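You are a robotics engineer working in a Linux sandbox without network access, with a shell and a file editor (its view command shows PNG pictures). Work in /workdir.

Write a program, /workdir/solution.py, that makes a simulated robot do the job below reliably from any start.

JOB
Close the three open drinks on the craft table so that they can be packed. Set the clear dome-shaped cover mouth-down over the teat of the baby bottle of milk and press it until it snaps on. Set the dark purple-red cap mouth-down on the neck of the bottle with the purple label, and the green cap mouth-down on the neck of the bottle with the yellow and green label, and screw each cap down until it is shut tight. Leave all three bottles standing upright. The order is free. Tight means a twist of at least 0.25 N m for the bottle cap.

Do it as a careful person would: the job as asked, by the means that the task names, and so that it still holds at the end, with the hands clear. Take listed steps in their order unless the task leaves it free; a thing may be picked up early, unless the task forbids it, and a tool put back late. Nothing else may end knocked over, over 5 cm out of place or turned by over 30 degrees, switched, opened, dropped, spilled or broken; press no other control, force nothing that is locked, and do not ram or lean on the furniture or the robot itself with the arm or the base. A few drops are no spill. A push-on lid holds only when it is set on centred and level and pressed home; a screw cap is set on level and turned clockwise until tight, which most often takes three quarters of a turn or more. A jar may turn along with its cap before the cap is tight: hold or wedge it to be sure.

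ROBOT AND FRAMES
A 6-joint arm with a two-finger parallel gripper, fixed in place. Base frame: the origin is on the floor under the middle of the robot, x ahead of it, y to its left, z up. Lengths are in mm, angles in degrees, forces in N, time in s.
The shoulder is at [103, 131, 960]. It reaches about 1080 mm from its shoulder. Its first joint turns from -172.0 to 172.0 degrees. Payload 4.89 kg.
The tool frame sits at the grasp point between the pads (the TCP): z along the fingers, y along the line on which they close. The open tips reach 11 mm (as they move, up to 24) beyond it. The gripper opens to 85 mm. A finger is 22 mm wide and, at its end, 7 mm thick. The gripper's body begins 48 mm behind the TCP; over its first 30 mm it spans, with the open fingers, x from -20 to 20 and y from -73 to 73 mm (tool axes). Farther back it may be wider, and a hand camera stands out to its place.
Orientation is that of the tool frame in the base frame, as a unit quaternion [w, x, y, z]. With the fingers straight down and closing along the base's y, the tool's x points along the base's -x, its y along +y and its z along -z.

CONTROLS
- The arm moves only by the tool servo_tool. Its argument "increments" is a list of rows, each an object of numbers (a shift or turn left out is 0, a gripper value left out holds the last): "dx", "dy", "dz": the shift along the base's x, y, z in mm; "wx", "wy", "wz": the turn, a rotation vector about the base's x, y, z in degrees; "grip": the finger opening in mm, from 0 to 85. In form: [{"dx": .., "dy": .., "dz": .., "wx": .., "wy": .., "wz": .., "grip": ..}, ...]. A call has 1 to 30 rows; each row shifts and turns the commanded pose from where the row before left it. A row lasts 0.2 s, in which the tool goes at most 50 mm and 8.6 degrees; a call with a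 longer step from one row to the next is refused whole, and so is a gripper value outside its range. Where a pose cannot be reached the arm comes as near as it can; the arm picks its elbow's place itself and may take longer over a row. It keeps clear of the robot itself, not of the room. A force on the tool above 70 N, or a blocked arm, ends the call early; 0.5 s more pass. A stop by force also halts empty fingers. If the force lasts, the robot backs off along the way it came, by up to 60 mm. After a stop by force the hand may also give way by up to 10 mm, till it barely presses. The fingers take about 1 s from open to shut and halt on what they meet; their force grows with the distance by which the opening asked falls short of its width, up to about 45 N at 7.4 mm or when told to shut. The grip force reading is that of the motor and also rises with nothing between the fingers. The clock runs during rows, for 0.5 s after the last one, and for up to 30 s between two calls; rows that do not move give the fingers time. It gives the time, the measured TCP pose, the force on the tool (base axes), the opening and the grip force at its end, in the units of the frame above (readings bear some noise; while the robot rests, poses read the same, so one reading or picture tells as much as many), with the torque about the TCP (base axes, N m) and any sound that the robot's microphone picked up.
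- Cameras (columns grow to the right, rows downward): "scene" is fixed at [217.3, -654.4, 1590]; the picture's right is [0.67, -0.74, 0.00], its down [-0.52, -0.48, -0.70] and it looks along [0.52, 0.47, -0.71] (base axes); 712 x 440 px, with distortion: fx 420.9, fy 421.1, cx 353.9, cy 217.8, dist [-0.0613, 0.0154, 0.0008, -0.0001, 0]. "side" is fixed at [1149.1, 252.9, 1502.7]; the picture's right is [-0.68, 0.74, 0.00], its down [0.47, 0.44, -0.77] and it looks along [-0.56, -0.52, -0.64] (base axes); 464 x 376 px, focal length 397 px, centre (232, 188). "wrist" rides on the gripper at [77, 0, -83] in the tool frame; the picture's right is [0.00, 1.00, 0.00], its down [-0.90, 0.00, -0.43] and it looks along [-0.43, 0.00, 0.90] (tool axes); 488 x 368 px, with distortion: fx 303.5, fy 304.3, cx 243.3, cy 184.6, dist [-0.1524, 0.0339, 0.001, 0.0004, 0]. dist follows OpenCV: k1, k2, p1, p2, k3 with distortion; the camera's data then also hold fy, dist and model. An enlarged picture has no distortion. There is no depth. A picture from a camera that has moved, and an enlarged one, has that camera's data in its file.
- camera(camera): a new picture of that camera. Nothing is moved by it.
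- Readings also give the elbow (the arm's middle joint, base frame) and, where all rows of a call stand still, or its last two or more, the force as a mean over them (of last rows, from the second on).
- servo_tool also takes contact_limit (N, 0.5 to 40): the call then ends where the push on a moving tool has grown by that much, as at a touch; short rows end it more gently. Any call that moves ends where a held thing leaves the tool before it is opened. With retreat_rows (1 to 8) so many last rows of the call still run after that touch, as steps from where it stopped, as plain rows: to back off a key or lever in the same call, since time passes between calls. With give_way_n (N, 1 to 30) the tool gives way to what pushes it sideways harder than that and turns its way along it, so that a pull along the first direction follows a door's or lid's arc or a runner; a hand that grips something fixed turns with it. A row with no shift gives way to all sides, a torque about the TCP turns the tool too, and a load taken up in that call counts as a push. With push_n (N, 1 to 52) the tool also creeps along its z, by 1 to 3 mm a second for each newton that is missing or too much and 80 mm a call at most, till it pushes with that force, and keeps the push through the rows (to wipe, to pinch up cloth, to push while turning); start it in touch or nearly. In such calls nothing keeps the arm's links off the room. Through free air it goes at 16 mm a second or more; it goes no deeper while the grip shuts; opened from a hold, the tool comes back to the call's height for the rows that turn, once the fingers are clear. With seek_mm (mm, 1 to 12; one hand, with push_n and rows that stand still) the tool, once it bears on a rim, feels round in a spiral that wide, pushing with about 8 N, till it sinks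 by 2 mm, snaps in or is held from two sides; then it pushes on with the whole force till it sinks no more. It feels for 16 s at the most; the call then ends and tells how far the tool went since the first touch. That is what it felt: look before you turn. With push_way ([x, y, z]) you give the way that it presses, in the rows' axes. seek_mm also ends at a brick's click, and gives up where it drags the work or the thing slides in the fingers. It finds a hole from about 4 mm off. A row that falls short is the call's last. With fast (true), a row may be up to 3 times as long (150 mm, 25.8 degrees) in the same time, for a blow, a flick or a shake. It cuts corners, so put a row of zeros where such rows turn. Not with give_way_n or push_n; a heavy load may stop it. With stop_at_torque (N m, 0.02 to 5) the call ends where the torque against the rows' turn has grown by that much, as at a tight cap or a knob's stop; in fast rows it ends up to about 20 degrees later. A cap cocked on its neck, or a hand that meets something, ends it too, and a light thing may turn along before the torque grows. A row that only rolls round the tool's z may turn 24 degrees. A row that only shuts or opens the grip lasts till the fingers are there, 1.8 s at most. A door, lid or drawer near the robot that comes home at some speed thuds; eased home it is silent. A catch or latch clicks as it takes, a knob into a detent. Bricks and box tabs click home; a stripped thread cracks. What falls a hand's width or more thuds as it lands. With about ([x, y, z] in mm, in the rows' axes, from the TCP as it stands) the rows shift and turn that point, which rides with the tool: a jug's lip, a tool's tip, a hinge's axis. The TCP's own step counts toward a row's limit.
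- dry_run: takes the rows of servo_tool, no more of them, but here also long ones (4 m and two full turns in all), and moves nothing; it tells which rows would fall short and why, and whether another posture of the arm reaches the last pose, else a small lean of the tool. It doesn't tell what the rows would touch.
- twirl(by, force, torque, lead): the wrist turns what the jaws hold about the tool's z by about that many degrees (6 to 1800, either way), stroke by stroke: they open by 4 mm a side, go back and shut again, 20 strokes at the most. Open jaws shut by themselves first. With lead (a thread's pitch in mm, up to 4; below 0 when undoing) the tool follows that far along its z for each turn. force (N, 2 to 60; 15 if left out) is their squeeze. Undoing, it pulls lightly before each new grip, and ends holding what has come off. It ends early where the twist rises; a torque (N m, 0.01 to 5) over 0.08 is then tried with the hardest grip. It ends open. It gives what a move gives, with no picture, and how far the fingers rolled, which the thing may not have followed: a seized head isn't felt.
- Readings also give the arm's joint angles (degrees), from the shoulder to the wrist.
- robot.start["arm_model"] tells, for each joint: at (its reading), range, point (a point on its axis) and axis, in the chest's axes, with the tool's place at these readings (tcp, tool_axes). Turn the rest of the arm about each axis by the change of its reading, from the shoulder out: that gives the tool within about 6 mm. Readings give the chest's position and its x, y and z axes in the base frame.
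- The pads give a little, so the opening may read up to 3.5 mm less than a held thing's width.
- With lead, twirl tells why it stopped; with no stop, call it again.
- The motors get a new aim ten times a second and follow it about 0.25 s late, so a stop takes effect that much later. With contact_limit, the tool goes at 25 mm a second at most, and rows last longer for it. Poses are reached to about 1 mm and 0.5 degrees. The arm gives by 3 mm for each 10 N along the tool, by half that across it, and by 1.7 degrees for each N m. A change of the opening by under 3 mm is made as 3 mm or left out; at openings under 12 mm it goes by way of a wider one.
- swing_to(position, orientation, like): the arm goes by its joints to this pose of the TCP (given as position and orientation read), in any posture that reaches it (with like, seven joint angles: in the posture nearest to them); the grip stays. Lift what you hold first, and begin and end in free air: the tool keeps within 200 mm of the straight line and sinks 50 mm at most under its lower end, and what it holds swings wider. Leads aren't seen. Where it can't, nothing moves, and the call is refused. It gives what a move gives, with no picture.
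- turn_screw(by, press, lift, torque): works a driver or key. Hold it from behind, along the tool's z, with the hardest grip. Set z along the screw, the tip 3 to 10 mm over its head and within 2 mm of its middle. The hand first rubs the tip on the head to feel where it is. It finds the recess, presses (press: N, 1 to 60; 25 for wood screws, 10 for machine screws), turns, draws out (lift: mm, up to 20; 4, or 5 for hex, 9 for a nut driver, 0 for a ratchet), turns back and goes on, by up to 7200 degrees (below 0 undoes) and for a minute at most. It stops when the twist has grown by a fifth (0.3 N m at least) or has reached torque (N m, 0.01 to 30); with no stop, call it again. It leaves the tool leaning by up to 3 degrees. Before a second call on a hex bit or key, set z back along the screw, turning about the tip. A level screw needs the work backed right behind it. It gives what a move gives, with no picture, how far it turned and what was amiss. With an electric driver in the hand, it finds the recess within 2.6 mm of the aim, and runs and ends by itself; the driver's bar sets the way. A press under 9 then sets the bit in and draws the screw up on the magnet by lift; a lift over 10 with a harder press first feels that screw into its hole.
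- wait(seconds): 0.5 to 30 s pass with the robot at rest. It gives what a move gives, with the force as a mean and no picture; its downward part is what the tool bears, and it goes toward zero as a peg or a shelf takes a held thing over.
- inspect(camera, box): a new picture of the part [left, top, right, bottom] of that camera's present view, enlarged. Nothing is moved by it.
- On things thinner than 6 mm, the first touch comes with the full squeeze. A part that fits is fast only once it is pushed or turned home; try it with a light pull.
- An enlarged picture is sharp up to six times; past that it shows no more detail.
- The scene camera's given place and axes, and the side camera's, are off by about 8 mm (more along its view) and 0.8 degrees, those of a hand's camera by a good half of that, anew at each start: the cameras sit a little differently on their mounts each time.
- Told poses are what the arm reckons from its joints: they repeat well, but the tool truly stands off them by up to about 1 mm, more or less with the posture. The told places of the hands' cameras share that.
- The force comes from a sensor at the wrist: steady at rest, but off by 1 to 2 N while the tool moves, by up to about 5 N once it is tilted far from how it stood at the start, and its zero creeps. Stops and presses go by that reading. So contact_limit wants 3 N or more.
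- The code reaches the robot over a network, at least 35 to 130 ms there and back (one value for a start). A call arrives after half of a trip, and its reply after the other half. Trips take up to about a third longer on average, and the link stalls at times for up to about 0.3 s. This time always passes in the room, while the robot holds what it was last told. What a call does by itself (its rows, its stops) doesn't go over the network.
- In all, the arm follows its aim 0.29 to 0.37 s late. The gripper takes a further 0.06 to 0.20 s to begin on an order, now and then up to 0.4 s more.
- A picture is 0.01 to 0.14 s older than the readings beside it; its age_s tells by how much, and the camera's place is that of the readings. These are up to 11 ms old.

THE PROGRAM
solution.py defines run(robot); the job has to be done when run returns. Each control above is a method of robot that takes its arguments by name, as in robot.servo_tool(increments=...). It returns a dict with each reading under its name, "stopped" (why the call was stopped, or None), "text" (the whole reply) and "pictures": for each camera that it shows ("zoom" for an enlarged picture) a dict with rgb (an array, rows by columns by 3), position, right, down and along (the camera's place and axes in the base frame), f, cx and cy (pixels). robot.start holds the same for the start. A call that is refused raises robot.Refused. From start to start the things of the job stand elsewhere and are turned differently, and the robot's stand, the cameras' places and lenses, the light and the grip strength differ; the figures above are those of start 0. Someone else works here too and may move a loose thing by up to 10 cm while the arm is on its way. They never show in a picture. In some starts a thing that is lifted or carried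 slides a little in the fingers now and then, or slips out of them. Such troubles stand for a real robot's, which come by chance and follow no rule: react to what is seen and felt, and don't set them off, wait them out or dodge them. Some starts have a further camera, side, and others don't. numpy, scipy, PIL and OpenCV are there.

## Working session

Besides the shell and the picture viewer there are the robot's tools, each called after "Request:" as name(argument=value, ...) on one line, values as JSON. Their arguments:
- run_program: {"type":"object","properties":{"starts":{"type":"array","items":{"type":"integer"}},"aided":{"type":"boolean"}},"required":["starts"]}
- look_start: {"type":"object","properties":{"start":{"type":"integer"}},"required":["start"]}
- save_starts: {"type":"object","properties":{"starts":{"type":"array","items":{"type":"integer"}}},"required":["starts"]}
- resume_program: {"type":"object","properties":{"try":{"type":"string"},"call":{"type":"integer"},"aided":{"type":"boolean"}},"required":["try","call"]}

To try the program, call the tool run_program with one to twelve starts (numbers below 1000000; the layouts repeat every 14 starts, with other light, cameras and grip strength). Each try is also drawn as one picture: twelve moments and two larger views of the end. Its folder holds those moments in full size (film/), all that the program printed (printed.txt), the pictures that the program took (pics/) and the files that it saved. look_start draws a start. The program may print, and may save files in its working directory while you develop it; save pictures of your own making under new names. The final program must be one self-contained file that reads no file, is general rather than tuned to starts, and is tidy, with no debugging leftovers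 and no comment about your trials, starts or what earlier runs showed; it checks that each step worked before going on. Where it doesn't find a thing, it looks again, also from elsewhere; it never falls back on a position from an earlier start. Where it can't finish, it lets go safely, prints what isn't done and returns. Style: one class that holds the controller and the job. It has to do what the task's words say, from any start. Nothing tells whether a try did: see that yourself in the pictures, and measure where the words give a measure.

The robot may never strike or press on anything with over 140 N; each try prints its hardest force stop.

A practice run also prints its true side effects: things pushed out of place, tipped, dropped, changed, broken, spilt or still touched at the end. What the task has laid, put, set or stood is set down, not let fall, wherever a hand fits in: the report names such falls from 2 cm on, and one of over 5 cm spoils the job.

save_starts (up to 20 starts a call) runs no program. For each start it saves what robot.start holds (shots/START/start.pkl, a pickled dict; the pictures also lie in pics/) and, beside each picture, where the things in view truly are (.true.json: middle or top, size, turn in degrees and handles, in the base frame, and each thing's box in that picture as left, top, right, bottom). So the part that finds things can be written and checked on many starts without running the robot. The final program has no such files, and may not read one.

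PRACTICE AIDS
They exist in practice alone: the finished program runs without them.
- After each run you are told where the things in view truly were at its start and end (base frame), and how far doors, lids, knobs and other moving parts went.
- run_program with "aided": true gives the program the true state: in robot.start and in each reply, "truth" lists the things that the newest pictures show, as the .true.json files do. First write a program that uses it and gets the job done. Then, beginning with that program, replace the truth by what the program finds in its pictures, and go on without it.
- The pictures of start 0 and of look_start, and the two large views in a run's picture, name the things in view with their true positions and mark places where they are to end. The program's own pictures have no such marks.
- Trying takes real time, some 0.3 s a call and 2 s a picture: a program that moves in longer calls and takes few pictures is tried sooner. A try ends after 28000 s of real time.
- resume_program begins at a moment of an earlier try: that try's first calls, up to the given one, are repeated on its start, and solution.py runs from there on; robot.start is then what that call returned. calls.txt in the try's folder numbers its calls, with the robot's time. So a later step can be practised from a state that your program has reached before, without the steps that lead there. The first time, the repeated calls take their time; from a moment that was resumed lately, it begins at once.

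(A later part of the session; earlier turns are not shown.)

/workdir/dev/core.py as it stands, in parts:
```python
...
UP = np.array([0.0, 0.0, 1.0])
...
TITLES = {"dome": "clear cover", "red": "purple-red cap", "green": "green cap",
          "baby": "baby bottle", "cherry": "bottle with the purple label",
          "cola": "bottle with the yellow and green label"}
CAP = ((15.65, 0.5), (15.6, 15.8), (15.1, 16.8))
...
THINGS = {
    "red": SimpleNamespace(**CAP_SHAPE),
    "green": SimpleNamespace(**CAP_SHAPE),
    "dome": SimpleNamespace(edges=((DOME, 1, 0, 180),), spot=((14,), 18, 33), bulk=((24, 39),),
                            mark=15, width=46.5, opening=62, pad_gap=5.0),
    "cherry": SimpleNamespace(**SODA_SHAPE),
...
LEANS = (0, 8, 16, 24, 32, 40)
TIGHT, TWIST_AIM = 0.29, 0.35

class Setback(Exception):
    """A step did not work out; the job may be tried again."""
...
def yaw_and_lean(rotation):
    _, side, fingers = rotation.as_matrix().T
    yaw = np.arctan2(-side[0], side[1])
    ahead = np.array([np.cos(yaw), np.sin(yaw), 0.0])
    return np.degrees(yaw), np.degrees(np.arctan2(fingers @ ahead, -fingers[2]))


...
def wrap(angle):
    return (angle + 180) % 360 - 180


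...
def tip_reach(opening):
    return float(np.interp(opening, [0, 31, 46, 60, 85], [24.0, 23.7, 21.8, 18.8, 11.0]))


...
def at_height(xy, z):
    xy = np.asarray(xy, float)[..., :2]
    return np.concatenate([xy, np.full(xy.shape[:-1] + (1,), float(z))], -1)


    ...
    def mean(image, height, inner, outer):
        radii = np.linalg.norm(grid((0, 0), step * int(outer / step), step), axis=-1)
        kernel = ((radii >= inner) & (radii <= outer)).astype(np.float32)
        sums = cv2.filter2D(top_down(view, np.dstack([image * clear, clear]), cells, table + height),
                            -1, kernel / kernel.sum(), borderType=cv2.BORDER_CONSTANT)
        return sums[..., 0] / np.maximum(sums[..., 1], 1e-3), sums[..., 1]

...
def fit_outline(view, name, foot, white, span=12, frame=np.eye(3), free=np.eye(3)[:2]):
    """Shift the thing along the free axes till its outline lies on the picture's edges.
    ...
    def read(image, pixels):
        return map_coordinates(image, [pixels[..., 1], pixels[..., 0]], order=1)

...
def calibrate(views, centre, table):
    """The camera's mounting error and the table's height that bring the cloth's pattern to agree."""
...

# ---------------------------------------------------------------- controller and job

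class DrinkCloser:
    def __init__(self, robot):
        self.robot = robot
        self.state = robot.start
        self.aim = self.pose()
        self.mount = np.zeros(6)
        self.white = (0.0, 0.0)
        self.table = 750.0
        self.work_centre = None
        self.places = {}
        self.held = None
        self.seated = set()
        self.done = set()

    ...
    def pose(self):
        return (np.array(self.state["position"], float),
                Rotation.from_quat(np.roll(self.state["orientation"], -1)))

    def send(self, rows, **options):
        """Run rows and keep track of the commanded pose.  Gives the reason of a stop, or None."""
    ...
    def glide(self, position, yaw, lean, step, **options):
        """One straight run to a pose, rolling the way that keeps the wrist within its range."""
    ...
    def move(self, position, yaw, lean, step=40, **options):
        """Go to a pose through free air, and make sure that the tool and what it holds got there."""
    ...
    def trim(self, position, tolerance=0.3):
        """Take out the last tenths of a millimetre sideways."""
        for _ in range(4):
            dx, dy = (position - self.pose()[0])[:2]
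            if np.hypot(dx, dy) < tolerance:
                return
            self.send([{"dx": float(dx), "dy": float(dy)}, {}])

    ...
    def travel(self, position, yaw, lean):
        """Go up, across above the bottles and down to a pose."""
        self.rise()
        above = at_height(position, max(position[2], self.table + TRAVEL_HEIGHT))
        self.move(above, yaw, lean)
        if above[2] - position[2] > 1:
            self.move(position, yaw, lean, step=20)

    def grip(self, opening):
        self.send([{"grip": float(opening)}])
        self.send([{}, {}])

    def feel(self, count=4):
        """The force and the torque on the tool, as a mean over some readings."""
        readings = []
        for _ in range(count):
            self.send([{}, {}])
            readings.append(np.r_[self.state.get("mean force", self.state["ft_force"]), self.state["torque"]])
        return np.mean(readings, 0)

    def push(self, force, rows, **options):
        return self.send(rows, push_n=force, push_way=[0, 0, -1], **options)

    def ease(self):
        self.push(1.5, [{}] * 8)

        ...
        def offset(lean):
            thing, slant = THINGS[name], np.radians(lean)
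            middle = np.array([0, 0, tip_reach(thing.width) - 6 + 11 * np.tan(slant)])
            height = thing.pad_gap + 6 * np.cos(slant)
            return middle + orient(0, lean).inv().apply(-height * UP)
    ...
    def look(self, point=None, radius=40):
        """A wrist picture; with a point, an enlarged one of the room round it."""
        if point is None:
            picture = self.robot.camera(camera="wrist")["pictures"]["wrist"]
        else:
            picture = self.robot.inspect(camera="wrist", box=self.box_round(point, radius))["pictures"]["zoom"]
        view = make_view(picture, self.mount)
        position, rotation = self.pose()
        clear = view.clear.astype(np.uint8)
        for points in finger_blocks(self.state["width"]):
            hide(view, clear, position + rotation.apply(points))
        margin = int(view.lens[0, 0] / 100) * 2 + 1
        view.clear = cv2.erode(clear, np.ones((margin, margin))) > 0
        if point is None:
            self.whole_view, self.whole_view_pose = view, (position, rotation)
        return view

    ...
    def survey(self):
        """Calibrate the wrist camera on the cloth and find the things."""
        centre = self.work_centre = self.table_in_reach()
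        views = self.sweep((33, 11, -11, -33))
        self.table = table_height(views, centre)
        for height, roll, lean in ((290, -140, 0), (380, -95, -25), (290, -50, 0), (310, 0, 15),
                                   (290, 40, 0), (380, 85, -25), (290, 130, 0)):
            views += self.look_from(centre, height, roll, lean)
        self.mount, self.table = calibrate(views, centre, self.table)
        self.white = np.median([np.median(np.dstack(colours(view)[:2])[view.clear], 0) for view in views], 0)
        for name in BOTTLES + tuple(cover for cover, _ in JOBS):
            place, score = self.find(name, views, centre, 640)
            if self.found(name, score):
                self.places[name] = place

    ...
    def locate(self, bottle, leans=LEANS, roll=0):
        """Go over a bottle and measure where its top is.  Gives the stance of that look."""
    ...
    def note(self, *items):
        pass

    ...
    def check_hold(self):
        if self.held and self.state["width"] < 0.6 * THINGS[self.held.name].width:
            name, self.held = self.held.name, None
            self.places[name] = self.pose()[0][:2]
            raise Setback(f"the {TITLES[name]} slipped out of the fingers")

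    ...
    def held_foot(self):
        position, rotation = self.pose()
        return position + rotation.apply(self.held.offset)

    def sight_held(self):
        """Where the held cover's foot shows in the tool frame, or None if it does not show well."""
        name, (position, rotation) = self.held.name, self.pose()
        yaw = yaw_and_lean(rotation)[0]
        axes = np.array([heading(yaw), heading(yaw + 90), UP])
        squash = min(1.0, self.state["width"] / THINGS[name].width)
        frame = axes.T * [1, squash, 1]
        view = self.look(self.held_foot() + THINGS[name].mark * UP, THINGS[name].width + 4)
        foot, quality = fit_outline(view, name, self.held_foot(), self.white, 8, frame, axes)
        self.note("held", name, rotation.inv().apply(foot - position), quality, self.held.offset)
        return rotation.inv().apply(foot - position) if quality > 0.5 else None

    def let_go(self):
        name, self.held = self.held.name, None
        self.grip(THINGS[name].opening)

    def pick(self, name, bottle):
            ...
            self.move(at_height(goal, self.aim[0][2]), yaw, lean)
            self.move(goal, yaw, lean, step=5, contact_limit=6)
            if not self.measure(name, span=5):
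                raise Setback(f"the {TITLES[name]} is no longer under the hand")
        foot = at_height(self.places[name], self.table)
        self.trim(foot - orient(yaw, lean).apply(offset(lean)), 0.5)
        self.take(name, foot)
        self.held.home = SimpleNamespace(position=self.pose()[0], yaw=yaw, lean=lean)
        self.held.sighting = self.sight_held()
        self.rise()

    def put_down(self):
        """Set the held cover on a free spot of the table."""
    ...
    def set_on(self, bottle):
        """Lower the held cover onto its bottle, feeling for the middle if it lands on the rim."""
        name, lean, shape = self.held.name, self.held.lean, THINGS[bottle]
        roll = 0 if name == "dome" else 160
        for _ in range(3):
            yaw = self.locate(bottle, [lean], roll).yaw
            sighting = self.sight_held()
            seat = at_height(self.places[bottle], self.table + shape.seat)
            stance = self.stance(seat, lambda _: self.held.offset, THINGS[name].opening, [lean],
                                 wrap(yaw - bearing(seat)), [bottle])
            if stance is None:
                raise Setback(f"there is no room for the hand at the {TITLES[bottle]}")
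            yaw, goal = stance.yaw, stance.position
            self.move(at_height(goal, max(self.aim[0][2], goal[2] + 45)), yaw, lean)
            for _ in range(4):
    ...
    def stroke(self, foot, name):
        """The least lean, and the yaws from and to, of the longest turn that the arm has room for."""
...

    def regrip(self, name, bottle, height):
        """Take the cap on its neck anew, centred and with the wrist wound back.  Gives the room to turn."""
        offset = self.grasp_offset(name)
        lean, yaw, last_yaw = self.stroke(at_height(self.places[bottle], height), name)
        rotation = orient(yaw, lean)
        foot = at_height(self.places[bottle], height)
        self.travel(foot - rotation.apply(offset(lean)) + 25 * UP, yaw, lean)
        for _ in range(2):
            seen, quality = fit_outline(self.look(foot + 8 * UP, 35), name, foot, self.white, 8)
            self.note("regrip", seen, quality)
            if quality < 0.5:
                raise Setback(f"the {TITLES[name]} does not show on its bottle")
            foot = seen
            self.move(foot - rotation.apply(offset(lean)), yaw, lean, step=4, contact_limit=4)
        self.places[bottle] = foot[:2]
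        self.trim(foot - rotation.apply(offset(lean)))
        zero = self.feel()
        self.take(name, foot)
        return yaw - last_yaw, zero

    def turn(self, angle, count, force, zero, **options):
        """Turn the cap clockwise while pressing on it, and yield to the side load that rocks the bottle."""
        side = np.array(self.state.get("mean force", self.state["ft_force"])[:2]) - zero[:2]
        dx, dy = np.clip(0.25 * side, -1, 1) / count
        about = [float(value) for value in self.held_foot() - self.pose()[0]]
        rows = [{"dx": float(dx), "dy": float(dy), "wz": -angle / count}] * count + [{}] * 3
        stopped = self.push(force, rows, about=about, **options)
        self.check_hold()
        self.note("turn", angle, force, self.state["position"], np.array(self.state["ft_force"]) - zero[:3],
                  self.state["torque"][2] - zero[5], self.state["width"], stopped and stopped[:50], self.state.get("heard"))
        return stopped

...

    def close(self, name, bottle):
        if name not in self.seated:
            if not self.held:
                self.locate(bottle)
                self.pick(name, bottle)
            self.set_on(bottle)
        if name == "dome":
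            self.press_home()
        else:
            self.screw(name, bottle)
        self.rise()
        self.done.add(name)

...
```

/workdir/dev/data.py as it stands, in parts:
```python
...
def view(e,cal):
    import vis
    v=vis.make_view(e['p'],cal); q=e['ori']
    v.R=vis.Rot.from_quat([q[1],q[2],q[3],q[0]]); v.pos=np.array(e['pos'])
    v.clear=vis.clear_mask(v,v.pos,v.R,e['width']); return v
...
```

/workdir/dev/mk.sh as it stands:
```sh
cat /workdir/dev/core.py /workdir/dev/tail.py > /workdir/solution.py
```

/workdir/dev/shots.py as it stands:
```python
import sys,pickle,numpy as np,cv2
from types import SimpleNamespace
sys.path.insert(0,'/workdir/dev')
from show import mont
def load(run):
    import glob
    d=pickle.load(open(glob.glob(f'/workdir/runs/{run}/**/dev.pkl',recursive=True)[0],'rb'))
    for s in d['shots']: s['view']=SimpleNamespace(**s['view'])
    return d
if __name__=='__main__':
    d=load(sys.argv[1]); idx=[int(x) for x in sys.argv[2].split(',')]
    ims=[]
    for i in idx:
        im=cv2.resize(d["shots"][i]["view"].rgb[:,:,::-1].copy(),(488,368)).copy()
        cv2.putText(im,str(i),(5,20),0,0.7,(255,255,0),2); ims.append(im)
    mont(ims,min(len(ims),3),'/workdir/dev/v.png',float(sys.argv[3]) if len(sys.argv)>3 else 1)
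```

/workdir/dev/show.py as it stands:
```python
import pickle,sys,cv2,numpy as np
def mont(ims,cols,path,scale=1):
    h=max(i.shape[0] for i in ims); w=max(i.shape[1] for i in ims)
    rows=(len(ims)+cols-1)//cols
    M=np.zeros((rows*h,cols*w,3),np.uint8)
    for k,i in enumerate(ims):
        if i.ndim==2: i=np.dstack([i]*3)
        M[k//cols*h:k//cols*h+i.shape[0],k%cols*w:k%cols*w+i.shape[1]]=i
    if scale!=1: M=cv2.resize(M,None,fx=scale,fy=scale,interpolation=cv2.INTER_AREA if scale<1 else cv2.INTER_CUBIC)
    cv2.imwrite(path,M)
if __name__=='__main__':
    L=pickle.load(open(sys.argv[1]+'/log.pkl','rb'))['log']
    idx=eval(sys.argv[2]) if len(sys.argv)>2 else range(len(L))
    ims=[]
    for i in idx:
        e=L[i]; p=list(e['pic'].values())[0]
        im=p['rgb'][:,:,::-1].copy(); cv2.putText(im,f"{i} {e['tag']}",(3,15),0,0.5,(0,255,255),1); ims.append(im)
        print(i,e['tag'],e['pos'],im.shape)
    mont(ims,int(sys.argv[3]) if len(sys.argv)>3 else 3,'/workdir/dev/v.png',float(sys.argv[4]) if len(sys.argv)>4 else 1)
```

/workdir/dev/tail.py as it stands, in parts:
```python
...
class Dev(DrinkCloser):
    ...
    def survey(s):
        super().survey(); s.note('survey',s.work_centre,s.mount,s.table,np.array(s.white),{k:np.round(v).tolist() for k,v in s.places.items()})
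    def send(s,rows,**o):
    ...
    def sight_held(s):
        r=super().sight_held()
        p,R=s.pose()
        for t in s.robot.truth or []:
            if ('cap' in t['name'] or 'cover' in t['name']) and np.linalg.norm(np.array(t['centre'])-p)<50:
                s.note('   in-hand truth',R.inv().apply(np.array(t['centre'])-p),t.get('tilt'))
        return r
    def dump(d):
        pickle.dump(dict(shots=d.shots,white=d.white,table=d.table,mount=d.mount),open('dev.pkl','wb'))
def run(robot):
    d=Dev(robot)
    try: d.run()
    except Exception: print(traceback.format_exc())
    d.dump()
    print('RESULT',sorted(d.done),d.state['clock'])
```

```bash
cd /workdir && python - <<'E'
import sys,cv2,glob; sys.path.insert(0,'dev')
from show import mont
from shots import load
ims=[]
for run,idx in (('014_start1',[25,26,27,44,46]),('014_start4',[113,117]),('014_start7',[26,38])):
    d=load(run)
    for i in idx:
        im=cv2.resize(d['shots'][i]['view'].rgb[:,:,::-1].copy(),(488,368)); cv2.putText(im,f'{run} {i}',(5,20),0,0.7,(255,255,0),2); ims.append(im)
mont(ims,3,'dev/v.png')
E
grep -n "#2[5-9]\]\|#3[0-9]\]" runs/014_start7/printed.txt | cut -c1-150 | head
```

```text
25:[149 c89 #25] held red [3.83, 0.46, 31.05] 1.0 [3.8, -0.0, 31.1]
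26:[149 c89 #25]    in-hand truth [-0.4, 0.09, 23.13] 0
27:[158 c92 #26] measure cherry [688.06, -288.17, 750.01] 0.45
28:[210 c119 #38] measure cherry [688.66, -288.8, 750.01] 0.5
29:[210 c120 #39] held red [4.58, -1.01, 31.19] 1.0 [3.8, -0.0, 31.1]
30:[210 c120 #39]    in-hand truth [0.62, 0.07, 22.96] 0
31:[226 c131 #39] peck red 10.03 [0.29, 0.1, 10.03] True
32:[236 c137 #39] way [-16.53, 0.18, 0.0] 10.54
33:[252 c149 #39] peck red -0.17 [-0.4, -0.01, -0.17] True
```

View /workdir/dev/v.png

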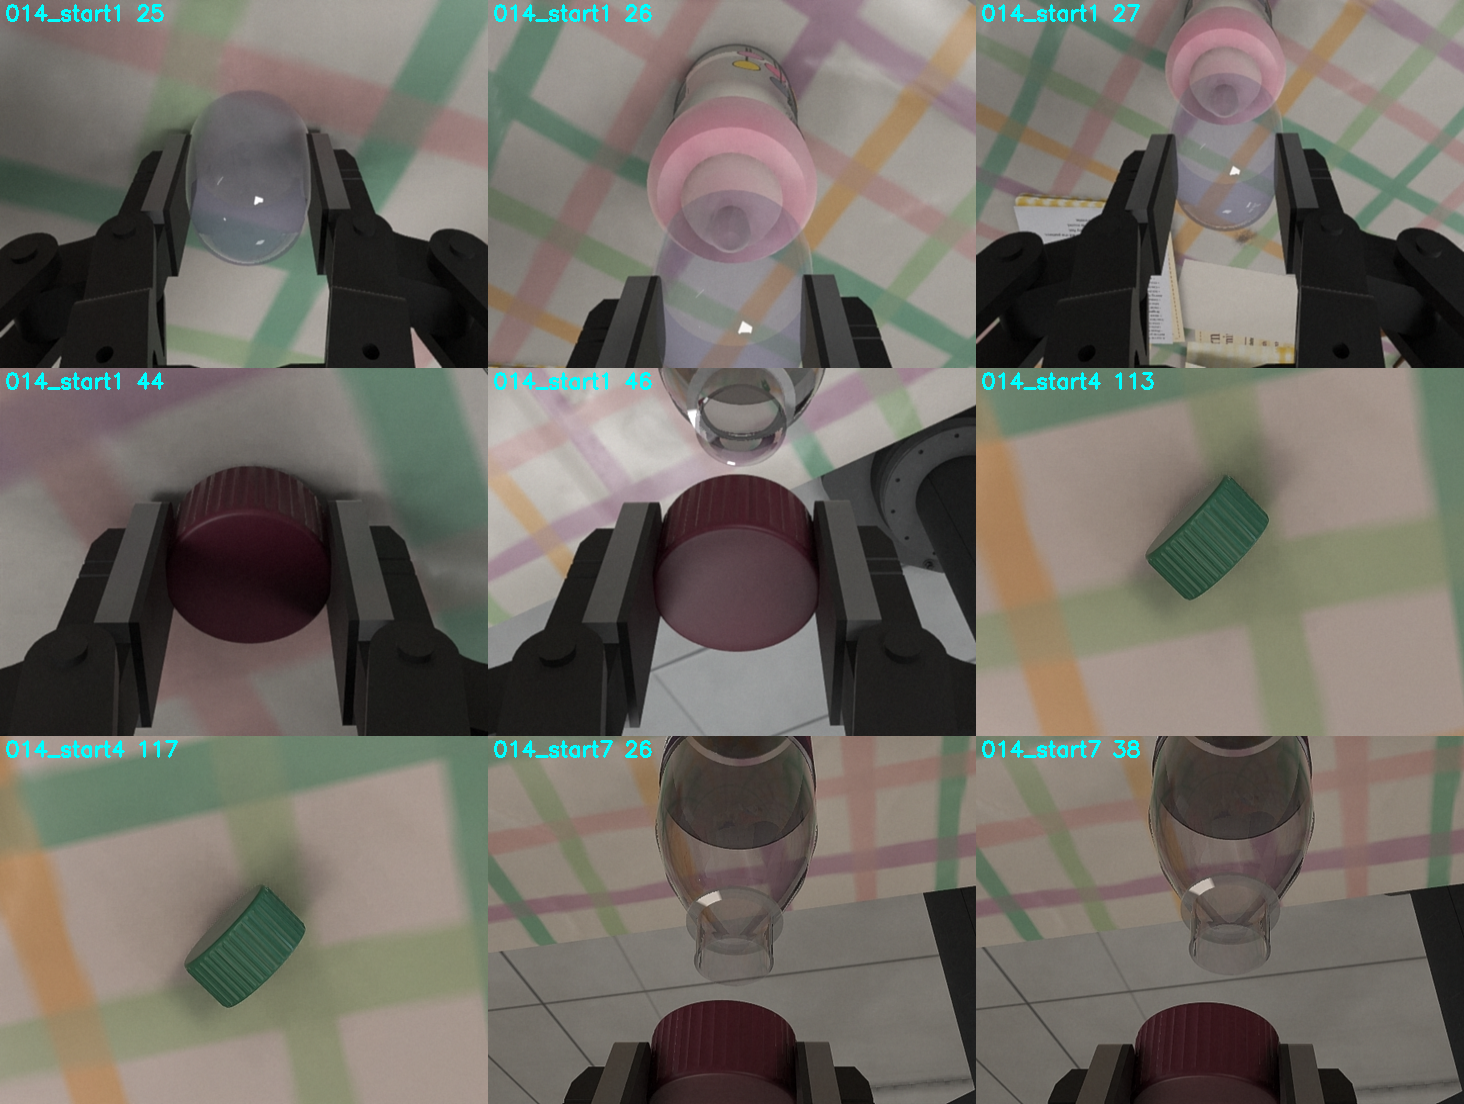

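```bash
cd /workdir && python - <<'E'
import sys; sys.path.insert(0,'dev')
from shots import load
import numpy as np
from scipy.spatial.transform import Rotation as R
np.set_printoptions(precision=2,suppress=True)
for run in ('014_start4','014_start7'):
    d=load(run)
    for i,s in enumerate(d['shots'][:42]):
        if i<10: continue
        r=R.from_quat(np.roll(s['ori'],-1)); eye,ax=s['view'].told
        print(run,i,s['ori'],r.inv().apply(eye-s['pos']),(r.inv()*R.from_matrix(ax)).as_euler('zyx',degrees=True))
E
cat runs/014_start4/pics/096_zoom.json
```

```text
014_start4 10 [-0.001, 0.819, -0.574, 0.0] [ 75.76   0.16 -81.49] [ 90.17 -25.53   0.11]
014_start4 11 [0.0, 0.094, 0.996, -0.002] [ 76.53   0.26 -81.43] [ 90.05 -25.46  -0.11]
014_start4 12 [0.0, 0.094, 0.996, -0.002] [ 76.41   0.18 -81.33] [ 90.05 -25.43  -0.12]
014_start4 13 [-0.002, 0.315, 0.949, 0.0] [ 76.57   0.27 -81.51] [ 90.08 -25.49  -0.05]
014_start4 14 [-0.001, 0.199, 0.98, 0.002] [ 76.62   0.4  -81.69] [ 90.17 -25.43  -0.03]
014_start4 15 [-0.001, 0.199, 0.98, 0.002] [ 76.49   0.35 -81.59] [ 90.2  -25.43  -0.02]
014_start4 16 [-0.001, 0.199, 0.98, 0.002] [ 76.9    0.28 -81.49] [ 90.18 -25.43  -0.02]
014_start4 17 [0.0, 0.204, 0.979, -0.002] [ 76.61   0.42 -81.36] [ 90.1  -25.47  -0.05]
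014_start4 18 [0.0, 0.204, 0.979, -0.002] [ 76.56   0.55 -81.47] [ 90.1  -25.45  -0.06]
014_start4 19 [0.002, 0.097, 0.995, -0.002] [ 77.01   0.28 -81.24] [ 90.02 -25.52  -0.11]
014_start4 20 [0.002, 0.097, 0.995, -0.002] [ 77.01   0.28 -81.24] [ 90.02 -25.51  -0.11]
014_start4 21 [0.0, 0.312, 0.95, 0.004] [ 76.57   0.28 -81.41] [ 90.19 -25.5   -0.  ]
014_start4 22 [0.0, 0.316, 0.949, 0.004] [ 76.85   0.19 -81.51] [ 90.21 -25.5    0.02]
014_start4 23 [0.001, 0.43, 0.903, 0.004] [ 76.96   0.43 -81.37] [ 90.23 -25.45   0.02]
014_start4 24 [0.001, 0.358, 0.934, 0.001] [ 76.8    0.35 -81.29] [ 90.22 -25.52  -0.06]
014_start4 25 [0.001, 0.363, 0.932, 0.001] [ 76.63   0.08 -81.49] [ 90.1  -25.49  -0.11]
014_start4 26 [0.001, 0.363, 0.932, 0.001] [ 76.69   0.3  -81.59] [ 90.09 -25.5   -0.11]
014_start4 27 [0.001, 0.363, 0.932, 0.001] [ 77.06   0.1  -81.19] [ 90.08 -25.5   -0.13]
014_start4 28 [0.001, 0.363, 0.932, 0.001] [ 76.99   0.03 -81.19] [ 90.08 -25.5   -0.13]
014_start4 29 [0.003, 0.88, -0.476, 0.003] [ 75.52  -0.08 -81.59] [ 90.1  -25.55   0.16]
014_start4 30 [0.003, 0.88, -0.476, 0.003] [ 75.52  -0.08 -81.59] [ 90.11 -25.55   0.16]
014_start4 31 [-0.003, 0.9, -0.437, -0.002] [ 75.55  -0.25 -81.67] [ 90.1  -25.52   0.1 ]
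014_start4 32 [-0.003, 0.9, -0.437, -0.002] [ 75.71  -0.12 -81.47] [ 90.09 -25.5    0.09]
014_start4 33 [0.002, 0.901, -0.434, -0.003] [ 75.82   0.31 -81.58] [ 90.11 -25.5    0.17]
014_start4 34 [0.002, 0.901, -0.434, -0.003] [ 75.63  -0.09 -81.78] [ 90.11 -25.52   0.15]
014_start4 35 [0.0, 0.9, -0.436, -0.001] [ 75.58  -0.13 -81.54] [ 90.11 -25.55   0.14]
014_start4 36 [0.0, 0.9, -0.436, -0.001] [ 75.66  -0.07 -81.44] [ 90.1  -25.55   0.12]
014_start4 37 [0.0, 0.9, -0.437, -0.001] [ 75.6   -0.13 -81.24] [ 90.1  -25.59   0.02]
014_start4 38 [0.0, 0.9, -0.437, -0.002] [ 75.47   0.08 -81.37] [ 90.1  -25.49   0.1 ]
014_start4 39 [0.001, 0.9, -0.435, -0.004] [ 75.52  -0.03 -81.68] [ 90.08 -25.45   0.16]
014_start4 40 [0.002, 0.9, -0.435, -0.003] [ 75.55  -0.36 -81.68] [ 90.07 -25.59   0.2 ]
014_start4 41 [0.0, 0.898, -0.439, -0.003] [ 75.52  -0.35 -81.51] [ 90.05 -25.59   0.04]
014_start7 10 [-0.002, 0.778, -0.629, 0.002] [ 76.53  -0.86 -83.15] [ 90.05 -25.38   0.01]
014_start7 11 [0.069, 0.16, 0.985, -0.011] [ 76.29   0.48 -83.04] [ 90.12 -25.51   0.17]
014_start7 12 [0.069, 0.156, 0.985, -0.011] [ 76.31   0.49 -82.85] [ 90.07 -25.5    0.09]
014_start7 13 [0.0, 0.302, 0.953, -0.002] [ 76.57   0.34 -82.99] [ 90.03 -25.58  -0.  ]
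014_start7 14 [0.069, 0.181, 0.981, -0.013] [ 76.52   0.52 -82.73] [ 90.07 -25.55   0.01]
014_start7 15 [0.069, 0.181, 0.981, -0.013] [ 76.33   0.59 -82.71] [ 90.08 -25.52   0.02]
014_start7 16 [0.069, 0.181, 0.981, -0.013] [ 76.54   0.3  -82.74] [ 90.07 -25.55  -0.  ]
014_start7 17 [0.069, 0.182, 0.981, -0.013] [ 76.49   0.05 -82.83] [ 89.95 -25.56  -0.07]
014_start7 18 [0.07, 0.16, 0.985, -0.012] [ 76.19   0.57 -82.42] [ 89.97 -25.59   0.05]
014_start7 19 [0.07, 0.16, 0.985, -0.012] [ 76.19   0.57 -82.42] [ 89.97 -25.59   0.05]
014_start7 20 [-0.001, 0.308, 0.951, 0.0] [ 76.29   0.77 -82.66] [ 90.05 -25.59  -0.04]
014_start7 21 [-0.001, 0.308, 0.951, 0.0] [ 76.35   0.85 -82.66] [ 90.05 -25.6   -0.05]
014_start7 22 [0.196, 0.319, 0.925, -0.068] [ 76.47   0.45 -82.86] [ 90.08 -25.44   0.02]
014_start7 23 [0.195, 0.319, 0.925, -0.067] [ 76.71   0.73 -82.36] [ 90.06 -25.57   0.09]
014_start7 24 [0.195, 0.319, 0.925, -0.067] [ 76.86   0.63 -82.75] [ 90.07 -25.57   0.1 ]
014_start7 25 [0.195, 0.319, 0.925, -0.067] [ 76.54   0.73 -82.72] [ 90.07 -25.57   0.1 ]
014_start7 26 [-0.097, 0.864, -0.459, -0.186] [ 77.01  -0.62 -83.19] [ 90.08 -25.4    0.05]
014_start7 27 [-0.034, 0.951, 0.292, 0.099] [ 77.67   0.06 -82.86] [ 90.06 -25.51  -0.01]
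014_start7 28 [-0.101, 0.308, 0.946, 0.029] [ 76.59   0.58 -83.04] [ 90.05 -25.48  -0.07]
014_start7 29 [-0.083, -0.599, 0.794, -0.065] [ 76.1   -0.71 -83.09] [ 89.96 -25.49  -0.02]
014_start7 30 [0.001, -0.321, 0.947, -0.004] [ 76.09  -0.13 -82.85] [ 90.11 -25.48   0.18]
014_start7 31 [0.0, -0.137, 0.991, -0.002] [ 76.27   0.17 -82.96] [ 90.05 -25.48   0.03]
014_start7 32 [-0.002, 0.058, 0.998, -0.003] [ 75.9    0.23 -82.73] [ 89.97 -25.49   0.04]
014_start7 33 [-0.001, 0.247, 0.969, -0.004] [ 76.44   0.81 -82.91] [ 90.03 -25.57   0.01]
014_start7 34 [-0.001, 0.427, 0.904, -0.004] [ 76.46   0.82 -82.93] [ 90.02 -25.53   0.03]
014_start7 35 [-0.003, 0.592, 0.806, -0.002] [ 76.8    0.81 -82.82] [ 90.05 -25.5   -0.05]
014_start7 36 [0.0, 0.934, 0.356, -0.001] [ 77.7    0.24 -83.15] [ 90.03 -25.47  -0.02]
014_start7 37 [0.002, -0.654, 0.757, 0.0] [ 76.37  -0.85 -82.93] [ 89.99 -25.46  -0.02]
014_start7 38 [-0.099, 0.865, -0.457, -0.185] [ 77.    -0.83 -82.86] [ 90.06 -25.4    0.04]
014_start7 39 [-0.099, 0.865, -0.457, -0.185] [ 77.    -0.83 -82.86] [ 90.06 -25.4    0.04]
014_start7 40 [0.0, 0.903, -0.431, -0.001] [ 76.95  -1.1  -82.74] [ 89.94 -25.4    0.06]
014_start7 41 [0.0, 0.903, -0.431, -0.001] [ 77.07  -0.62 -82.84] [ 89.98 -25.44   0.07]
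{"position": [579.4, -428.3, 1121.0], "right": [0.7786, 0.6274, 0.0094], "down": [0.5639, -0.7062, 0.4281], "along": [0.2753, -0.3281, -0.9037], "f": 600.4, "cx": 262.0, "cy": 219.3, "age_s": 0.125}
```

```bash
cd /workdir && python - <<'E'
import sys; sys.path.insert(0,'dev')
from shots import load
import numpy as np
from scipy.spatial.transform import Rotation as R
np.set_printoptions(precision=2,suppress=True,linewidth=200)
for run in ('014_start4','014_start7','014_start0','014_start1'):
    d=load(run); S=d['shots']
    def fit(S):
        A=np.vstack([np.hstack([s['view'].told[1],np.eye(3)]) for s in S]); y=np.concatenate([s['view'].told[0]-s['pos'] for s in S])
        x=np.linalg.lstsq(A,y,rcond=None)[0]; return x,(A@x-y).reshape(-1,3)
    x,r=fit(S[:11]); print(run,'survey',x,r.std(0))
    x2,r=fit(S); print('   all',x2,r.std(0),abs(r).max(0))
    A=np.vstack([np.hstack([s['view'].told[1],np.eye(3)]) for s in S]); y=np.concatenate([s['view'].told[0]-s['pos'] for s in S])
    r=(A@x-y).reshape(-1,3); print('   pred',r.mean(0),r.std(0))
    # orientation
    rel=[R.from_quat(np.roll(s['ori'],-1)).inv()*R.from_matrix(s['view'].told[1]) for s in S]
    m=R.concatenate(rel).mean(); e=np.array([ (R.from_matrix(s['view'].told[1])*m.inv()*R.from_quat(np.roll(s['ori'],-1)).inv()).as_rotvec(degrees=True) for s in S]); print('   rot',e.mean(0),e.std(0))
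E
```

```text
014_start4 survey [  -0.07  -33.56 -106.77   -0.16    0.64   -0.49] [0.16 0.14 0.15]
   all [  -0.1   -33.64 -106.47   -0.25    0.69   -0.14] [0.16 0.15 0.17] [0.43 0.45 0.48]
   pred [ 0.09 -0.07 -0.04] [0.16 0.17 0.17]
   rot [ 0.1  -0.03 -0.  ] [0.04 0.05 0.05]
014_start7 survey [   0.02  -33.75 -107.82    0.66    0.25    0.11] [0.15 0.11 0.1 ]
   all [  -0.04  -33.67 -107.98    0.71    0.26   -0.14] [0.16 0.14 0.15] [0.38 0.34 0.48]
   pred [-0.08 -0.02  0.06] [0.17 0.14 0.15]
   rot [-0.02 -0.03 -0.  ] [0.05 0.06 0.05]
014_start0 survey [   0.05  -33.72 -107.79    0.2    -0.75    0.07] [0.2  0.17 0.16]
   all [   0.01  -33.73 -107.9     0.27   -0.63   -0.01] [0.14 0.17 0.15] [0.36 0.47 0.33]
   pred [-0.07 -0.11  0.  ] [0.16 0.17 0.15]
   rot [0.02 0.   0.  ] [0.04 0.05 0.05]
014_start1 survey [  -0.06  -33.63 -108.03   -0.13    0.82   -0.17] [0.19 0.13 0.16]
   all [  -0.05  -33.64 -108.09   -0.14    0.82   -0.26] [0.16 0.16 0.15] [0.52 0.5  0.41]
   pred [0.02 0.03 0.03] [0.16 0.16 0.15]
   rot [ 0.  0. -0.] [0.04 0.05 0.05]
```

```bash
cd /workdir && python - <<'E'
s=open('dev/core.py').read()
def rep(a,b,n=1):
    global s
    assert s.count(a)>=1,a
    s=s.replace(a,b)
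rep('''        self.state = robot.start
        self.aim = self.pose()
''','''        self.state = robot.start
        self.bias = np.zeros(3)
        self.aim = self.pose()
''')
rep('''        return (np.array(self.state["position"], float),
''','''        return (self.state["position"] + self.bias,
''')
rep('''        clear = view.clear.astype(np.uint8)
        for points in finger_blocks''','''        view.tool = position
        clear = view.clear.astype(np.uint8)
        for points in finger_blocks''')
rep('''        self.mount, self.table = calibrate(views, centre, self.table)
''','''        self.mount, self.table = calibrate(views, centre, self.table)
        self.bias = reading_bias(views)
        self.aim = self.pose()
''')
rep('''# ---------------------------------------------------------------- controller and job''','''def reading_bias(views):
    """The level offset between the camera's told places and the tool's readings."""
    terms = np.vstack([np.hstack([view.told[1], np.eye(3)[:, :2]]) for view in views])
    gaps = np.concatenate([view.told[0] - view.tool for view in views])
    return np.r_[np.linalg.lstsq(terms, gaps, rcond=None)[0][3:], 0]


# ---------------------------------------------------------------- controller and job''')
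rep('''        self.note("held", name, rotation.inv().apply(foot - position), quality, self.held.offset)
''','''        self.note("held", name, rotation.inv().apply(foot - view.eye) + [77, 0, -83], quality, self.held.offset)
''')
rep('''            yaw = self.locate(bottle, [lean], roll).yaw
''','''            yaw = self.locate(bottle, roll=roll).yaw
''')
rep('''            sighting = self.sight_held()
            seat =''','''            seat =''')
rep('''            for _ in range(4):
                hover = goal + (shape.rim - shape.seat + 3) * UP
''','''            sighting = self.sight_held()
            for _ in range(4):
                hover = goal + (shape.rim - shape.seat + 3) * UP
''')
a=s.index('    def turn(self, angle'); b=s.index('    def close(self')
s=s[:a]+'''    def turn(self, angle, zero, force=None, **options):
        """Turn clockwise about the cap's axis, and yield to the side load that rocks the bottle.

        Gives the twist at the end, or None if the turn was stopped.
        """
        count = max(2, int(np.ceil(angle / 8)))
        dx, dy = np.clip(0.25 * (self.state["ft_force"] - zero[:3])[:2], -1, 1) / count
        rows = [{"dx": float(dx), "dy": float(dy), "wz": -angle / count}] * count
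        if self.held:
            options["about"] = [float(value) for value in self.held_foot() - self.pose()[0]]
        stopped = self.push(force, rows, **options) if force else self.send(rows, **options)
        self.check_hold()
        self.note("turn", angle, force, self.pose()[0], np.array(self.state["ft_force"]) - zero[:3],
                  self.state["torque"][2] - zero[5], self.state["width"], stopped and stopped[:50])
        return None if stopped else self.state["torque"][2] - zero[5]

    def run_down(self, room, zero):
        """Turn the gripped cap till the twist rises.  Gives the room left to turn."""
        self.push(18, [{}] * 4)
        while room > 1:
            yaw = yaw_and_lean(self.pose()[1])[0]
            twist = self.turn(min(room, 40), zero, 18, stop_at_torque=0.11)
            if twist is None or twist > 0.12:
                return room - wrap(yaw - yaw_and_lean(self.pose()[1])[0])
            room -= min(room, 40)
        return None

    def wring(self, zero, force=None):
        """Turn in small steps till the twist is ample or grows no more.  Gives the twist reached."""
        twists, level = [0.0], self.pose()[0][2]
        while len(twists) < 8 and self.pose()[0][2] > level - 2.5:
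            twists.append(self.turn(5, zero, force) or 0.0)
            if min(twists[-2:]) > TWIST_AIM or (len(twists) > 4 and max(twists[-2:]) < max(twists[:-2]) + 0.01):
                break
        return max(np.convolve(twists, [0.5, 0.5]))

    def tighten_by_grip(self, zero):
        """Tighten the gripped cap, pressing the bottle on the table as hard as the grip bears."""
        force = min(0.95 * self.state["finger_force"], 48)
        for share in (0.6, 1, 1):
            self.turn(0, zero, share * force)
        return self.wring(zero, force)

    def tighten_by_tips(self, name, bottle):
        """Tighten with the shut fingertips pressed on the cap's top, which holds the bottle best."""
        top = at_height(self.places[bottle], self.table + THINGS[bottle].shut + CAP[-1][1])
        lean, yaw, last_yaw = self.stroke(top, name)
        if lean:
            return 0.0
        goal, yaw = top + tip_reach(0) * UP, min(yaw, last_yaw + 120)
        self.travel(goal + 25 * UP, yaw, 0)
        self.sight_capped(name, bottle, self.table + THINGS[bottle].shut)
        goal = at_height(self.places[bottle], goal[2])
        self.grip(0)
        self.move(goal + 6 * UP, yaw, 0, step=4, contact_limit=4)
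        self.trim(goal)
        zero = self.feel()
        self.glide(at_height(self.aim[0], goal[2] - 4), yaw, 0, 1.5, contact_limit=3)
        self.note("top", self.pose()[0] - goal)
        for force in (20, 36, 50, 50):
            self.turn(0, zero, force)
        for _ in range(4):
            lack = HOLD_DOWN - (self.state["ft_force"][2] - zero[2])
            if lack < 1.5 or self.state["width"] > 3:
                break
            self.send([{"dz": -float(min(0.4 * lack, 2))}])
            self.turn(0, zero)
        twist = self.wring(zero) if self.state["width"] < 3 else 0.0
        self.ease()
        self.move(goal + 25 * UP, *yaw_and_lean(self.aim[1]), step=8)
        self.grip(THINGS[name].opening)
        return twist

    def screw(self, name, bottle):
        """Run the cap down stroke by stroke, and tighten it."""
        height = self.table + THINGS[bottle].seat
        for _ in range(8):
            if self.held:
                self.let_go()
            room, zero = self.regrip(name, bottle, height)
            start = self.pose()[0][2]
            room = self.run_down(room, zero)
            height = max(height + self.pose()[0][2] - start, self.table + THINGS[bottle].shut)
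            twist = self.tighten_by_grip(zero) if room is not None and room > 40 else 0.0
            self.ease()
            self.let_go()
            if room is not None and twist < TWIST_AIM and (twist > 0.15 or room <= 40):
                twist = max(twist, self.tighten_by_tips(name, bottle))
            if twist > TIGHT:
                print(f"The {TITLES[name]} is tight: {twist:.2f} N m.")
                return
        raise Setback(f"the {TITLES[name]} does not get tight")

'''+s[b:]
rep('''        for _ in range(2):
            seen, quality = fit_outline(self.look(foot + 8 * UP, 35), name, foot, self.white, 8)
            self.note("regrip", seen, quality)
            if quality < 0.5:
                raise Setback(f"the {TITLES[name]} does not show on its bottle")
            foot = seen
            self.move(foot - rotation.apply(offset(lean)), yaw, lean, step=4, contact_limit=4)
        self.places[bottle] = foot[:2]
''','''        for _ in range(2):
            foot = self.sight_capped(name, bottle, height)
            self.move(foot - rotation.apply(offset(lean)), yaw, lean, step=4, contact_limit=4)
''')
rep('''    def regrip(self''','''    def sight_capped(self, name, bottle, height):
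        """Take a bottle's place from the cap on it.  Gives the place of the cap's foot."""
        foot = at_height(self.places[bottle], height)
        foot, quality = fit_outline(self.look(foot + 8 * UP, 35), name, foot, self.white, 8)
        self.note("regrip", foot, quality)
        if quality < 0.5:
            raise Setback(f"the {TITLES[name]} does not show on its bottle")
        self.places[bottle] = foot[:2]
        return foot

    def regrip(self''')
rep("TIGHT, TWIST_AIM = 0.29, 0.35","TIGHT, TWIST_AIM = 0.29, 0.34\nHOLD_DOWN = 61.0")
open('dev/core.py','w').write(s)
t=open('dev/tail.py').read()
t=t.replace("s.note('survey',s.work_centre,","s.note('survey',s.bias,s.work_centre,")
t=t.replace("R.inv().apply(np.array(t['centre'])-p),t.get('tilt'))","R.inv().apply(np.array(t['centre'])-p),t.get('tilt'),t.get('yaw'),round(yaw_and_lean(R)[0]))")
t=t.replace('''    try: d.run()
    except Exception: print(traceback.format_exc())
    d.dump()
    print('RESULT',sorted(d.done),d.state['clock'])''','''    import io,contextlib
    buf=io.StringIO()
    with contextlib.redirect_stdout(buf):
        try: d.run()
        except Exception: print(traceback.format_exc())
    open('log.txt','w').write(buf.getvalue())
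    d.dump()
    print(*[l[:110] for l in buf.getvalue().splitlines() if not l.startswith('[')][-9:],sep='\\n')
    print('RESULT',sorted(d.done),d.state['clock'])''')
open('dev/tail.py','w').write(t)
E
sh dev/mk.sh
```

```text
(no output)
```

Request:
run_program(starts=[7,2,3,5,6,8,9,10], aided=true)

```text
start 7: the program ran to its end; ended at 516 s after 336 calls; force stops 0; side effects: none; picture: runs/018_start7/film.png
truly, at the start (base frame, mm): teat ring middle [926.0, -142.0, 898.0], turned 18.0 degrees; cherry soda bottle middle [687.0, -289.0, 856.0], turned -137.0 degrees; cola bottle middle [448.0, -506.0, 856.0], turned 46.0 degrees
truly, at the end (base frame, mm): teat ring middle [925.0, -142.0, 898.0], turned 18.0 degrees; cherry soda bottle middle [689.0, -288.0, 856.0], turned 164.0 degrees; cola bottle middle [449.0, -507.0, 856.0], turned 23.0 degrees; bottle cap middle [449.0, -507.0, 956.0], turned 13.0 degrees; bottle cap middle [689.0, -288.0, 957.0], turned -4.0 degrees
truly, parts that move: sunglasses right arm turns from 0 (shut) to 76 (open) degrees: -0 at the start, -0 to -0 on the way, -0 at the end
The purple-red cap is tight: 0.34 N m.
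The green cap is tight: 0.34 N m.
RESULT ['dome', 'green', 'red'] 515.6

start 2: the program ran to its end; ended at 477 s after 304 calls; force stops 0; side effects: none; picture: runs/018_start2/film.png
truly, at the start (base frame, mm): teat ring middle [836.0, -236.0, 898.0], turned -66.0 degrees; cherry soda bottle middle [605.0, -424.0, 856.0], turned 133.0 degrees; cola bottle middle [375.0, -420.0, 856.0], turned -139.0 degrees; bottle cap middle [481.0, -410.0, 758.0], turned -45.0 degrees
truly, at the end (base frame, mm): teat ring middle [836.0, -236.0, 898.0], turned -66.0 degrees; cherry soda bottle middle [603.0, -421.0, 856.0], turned 71.0 degrees; cola bottle middle [373.0, -420.0, 856.0], turned -178.0 degrees; bottle cap middle [373.0, -420.0, 956.0], turned -16.0 degrees; bottle cap middle [603.0, -421.0, 957.0], turned -22.0 degrees
The purple-red cap is tight: 0.37 N m.
The green cap is tight: 0.38 N m.
RESULT ['dome', 'green', 'red'] 476.9

start 3: the program ran to its end; ended at 467 s after 302 calls; force stops 0; side effects: none; picture: runs/018_start3/film.png
truly, at the start (base frame, mm): teat ring middle [709.0, -232.0, 898.0], turned -161.0 degrees; cherry soda bottle middle [668.0, -150.0, 856.0], turned -48.0 degrees; cola bottle middle [719.0, -432.0, 856.0], turned -45.0 degrees; bottle cap middle [446.0, -375.0, 758.0], turned -45.0 degrees
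truly, at the end (base frame, mm): teat ring middle [709.0, -232.0, 898.0], turned -161.0 degrees; cherry soda bottle middle [666.0, -145.0, 856.0], turned -106.0 degrees; cola bottle middle [719.0, -430.0, 856.0], turned -98.0 degrees; bottle cap middle [719.0, -430.0, 956.0], turned -3.0 degrees; teat cover middle [709.0, -232.0, 916.0], turned 13.0 degrees; baby bottle middle [709.0, -232.0, 817.0], turned -161.0 degrees; bottle cap middle [666.0, -145.0, 957.0], turned 8.0 degrees; flip-spout lid middle [830.0, -757.0, 971.0], turned -23.0 degrees; flip spout middle [827.0, -788.0, 1002.0], turned to 108.0 degrees (shut 0.0, open 108.0); frosted water bottle middle [828.0, -768.0, 861.0], turned -23.0 degrees
truly, parts that move: flip spout turns from 0 (shut) to 108 (open) degrees: 108 at the start, 108 to 108 on the way, 108 at the end; speckled pencil box lid turns from 0 (shut) to 115 (open) degrees: -0 at the start, -0 to -0 on the way, -0 at the end
The purple-red cap is tight: 0.35 N m.
The green cap is tight: 0.34 N m.
RESULT ['dome', 'green', 'red'] 466.8

start 5: the program ran to its end; ended at 477 s after 304 calls; force stops 0; side effects: none; picture: runs/018_start5/film.png
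truly, at the start (base frame, mm): teat ring middle [759.0, -14.0, 898.0], turned -175.0 degrees; cherry soda bottle middle [697.0, -144.0, 856.0], turned -4.0 degrees; cola bottle middle [806.0, -419.0, 856.0], turned -62.0 degrees; baby bottle middle [759.0, -14.0, 817.0], turned -174.0 degrees; teat cover middle [799.0, -92.0, 769.0], turned -45.0 degrees; bottle cap middle [658.0, -233.0, 758.0], turned -45.0 degrees
truly, at the end (base frame, mm): teat ring middle [759.0, -14.0, 898.0], turned -174.0 degrees; cherry soda bottle middle [693.0, -144.0, 856.0], turned -58.0 degrees; cola bottle middle [805.0, -415.0, 856.0], turned -89.0 degrees; bottle cap middle [805.0, -415.0, 956.0], turned -40.0 degrees; bottle cap middle [693.0, -144.0, 957.0], turned 43.0 degrees; flip-spout lid middle [900.0, -757.0, 971.0], turned -23.0 degrees; frosted water bottle middle [899.0, -769.0, 861.0], turned -23.0 degrees; teat cover middle [759.0, -14.0, 916.0], turned -35.0 degrees
The purple-red cap is tight: 0.34 N m.
The green cap is tight: 0.37 N m.
RESULT ['dome', 'green', 'red'] 477.4

start 6: the program ran to its end; ended at 564 s after 346 calls; force stops 0; side effects: none; picture: runs/018_start6/film.png
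truly, at the start (base frame, mm): teat ring middle [943.0, -59.0, 898.0], turned 127.0 degrees; cherry soda bottle middle [688.0, -214.0, 856.0], turned -178.0 degrees; cola bottle middle [615.0, -459.0, 856.0], turned 152.0 degrees
truly, at the end (base frame, mm): teat ring middle [944.0, -59.0, 898.0], turned 127.0 degrees; cherry soda bottle middle [686.0, -213.0, 856.0], turned 127.0 degrees; cola bottle middle [614.0, -458.0, 856.0], turned 57.0 degrees; bottle cap middle [614.0, -458.0, 956.0], turned -46.0 degrees; bottle cap middle [686.0, -213.0, 957.0], turned 32.0 degrees
truly, parts that move: sunglasses right arm turns from 0 (shut) to 76 (open) degrees: -0 at the start, -0 to -0 on the way, -0 at the end
The purple-red cap is tight: 0.34 N m.
The green cap is tight: 0.34 N m.
RESULT ['dome', 'green', 'red'] 564.0

start 8: the program ran to its end; ended at 616 s after 377 calls; force stops 0; side effects: none; picture: runs/018_start8/film.png
truly, at the start (base frame, mm): teat ring middle [828.0, -287.0, 898.0], turned -52.0 degrees; cherry soda bottle middle [777.0, -409.0, 856.0], turned 81.0 degrees; cola bottle middle [609.0, -433.0, 856.0], turned 47.0 degrees; bottle cap middle [481.0, -410.0, 758.0], turned -45.0 degrees
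truly, at the end (base frame, mm): teat ring middle [828.0, -287.0, 898.0], turned -52.0 degrees; cherry soda bottle middle [778.0, -407.0, 856.0], turned 18.0 degrees; cola bottle middle [607.0, -431.0, 856.0], turned 7.0 degrees; bottle cap middle [607.0, -431.0, 956.0], turned 8.0 degrees; bottle cap middle [778.0, -407.0, 957.0], turned -7.0 degrees; baby bottle middle [828.0, -287.0, 817.0], turned -52.0 degrees
truly, parts that move: flip spout turns from 0 (shut) to 108 (open) degrees: 108 at the start, 108 to 108 on the way, 108 at the end
Setback: the clear cover slipped out of the fingers.
Setback: the clear cover does not show clearly.
Setback: the clear cover does not show clearly.
The purple-red cap is tight: 0.35 N m.
The green cap is tight: 0.40 N m.
RESULT ['green', 'red'] 615.7

start 9: the program ran to its end; ended at 535 s after 352 calls; force stops 0; side effects: none; picture: runs/018_start9/film.png
truly, at the start (base frame, mm): teat ring middle [709.0, -350.0, 898.0], turned -149.0 degrees; cherry soda bottle middle [653.0, -250.0, 856.0], turned 174.0 degrees; cola bottle middle [502.0, -498.0, 856.0], turned -135.0 degrees; bottle cap middle [446.0, -445.0, 758.0], turned -45.0 degrees
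truly, at the end (base frame, mm): teat ring middle [709.0, -351.0, 898.0], turned -149.0 degrees; cherry soda bottle middle [651.0, -249.0, 856.0], turned 113.0 degrees; cola bottle middle [501.0, -496.0, 856.0], turned 175.0 degrees; bottle cap middle [501.0, -496.0, 956.0], turned -14.0 degrees; teat cover middle [709.0, -351.0, 916.0], turned -74.0 degrees; bottle cap middle [651.0, -249.0, 957.0], turned -34.0 degrees; baby bottle middle [709.0, -351.0, 817.0], turned -149.0 degrees
The purple-red cap is tight: 0.34 N m.
The green cap is tight: 0.36 N m.
RESULT ['dome', 'green', 'red'] 535.4

start 10: the program ran to its end; ended at 464 s after 312 calls; force stops 0; side effects: none; picture: runs/018_start10/film.png
truly, at the start (base frame, mm): teat ring middle [868.0, -288.0, 898.0], turned -124.0 degrees; cherry soda bottle middle [685.0, -495.0, 856.0], turned -143.0 degrees; cola bottle middle [570.0, -621.0, 856.0], turned -24.0 degrees
truly, at the end (base frame, mm): teat ring middle [866.0, -287.0, 898.0], turned -124.0 degrees; cherry soda bottle middle [684.0, -495.0, 856.0], turned 155.0 degrees; cola bottle middle [569.0, -618.0, 856.0], turned -62.0 degrees; bottle cap middle [569.0, -618.0, 956.0], turned -2.0 degrees; bottle cap middle [684.0, -495.0, 957.0], turned -20.0 degrees; flip-spout lid middle [865.0, -793.0, 971.0], turned -23.0 degrees; flip spout middle [862.0, -824.0, 1002.0], turned to 108.0 degrees (shut 0.0, open 108.0); speckled pencil box lid middle [721.0, -864.0, 773.0], turned to -0.0 degrees (shut 0.0, open 115.0); frosted water bottle middle [864.0, -804.0, 861.0], turned -23.0 degrees; speckled pencil box middle [723.0, -864.0, 761.0], turned -83.0 degrees; yarn bundle middle [794.0, -839.0, 766.0], turned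 -65.0 degrees
truly, parts that move: flip spout turns from 0 (shut) to 108 (open) degrees: 108 at the start, 108 to 108 on the way, 108 at the end; speckled pencil box lid turns from 0 (shut) to 115 (open) degrees: -0 at the start, -0 to -0 on the way, -0 at the end
The purple-red cap is tight: 0.36 N m.
The green cap is tight: 0.39 N m.
RESULT ['dome', 'green', 'red'] 463.7
```

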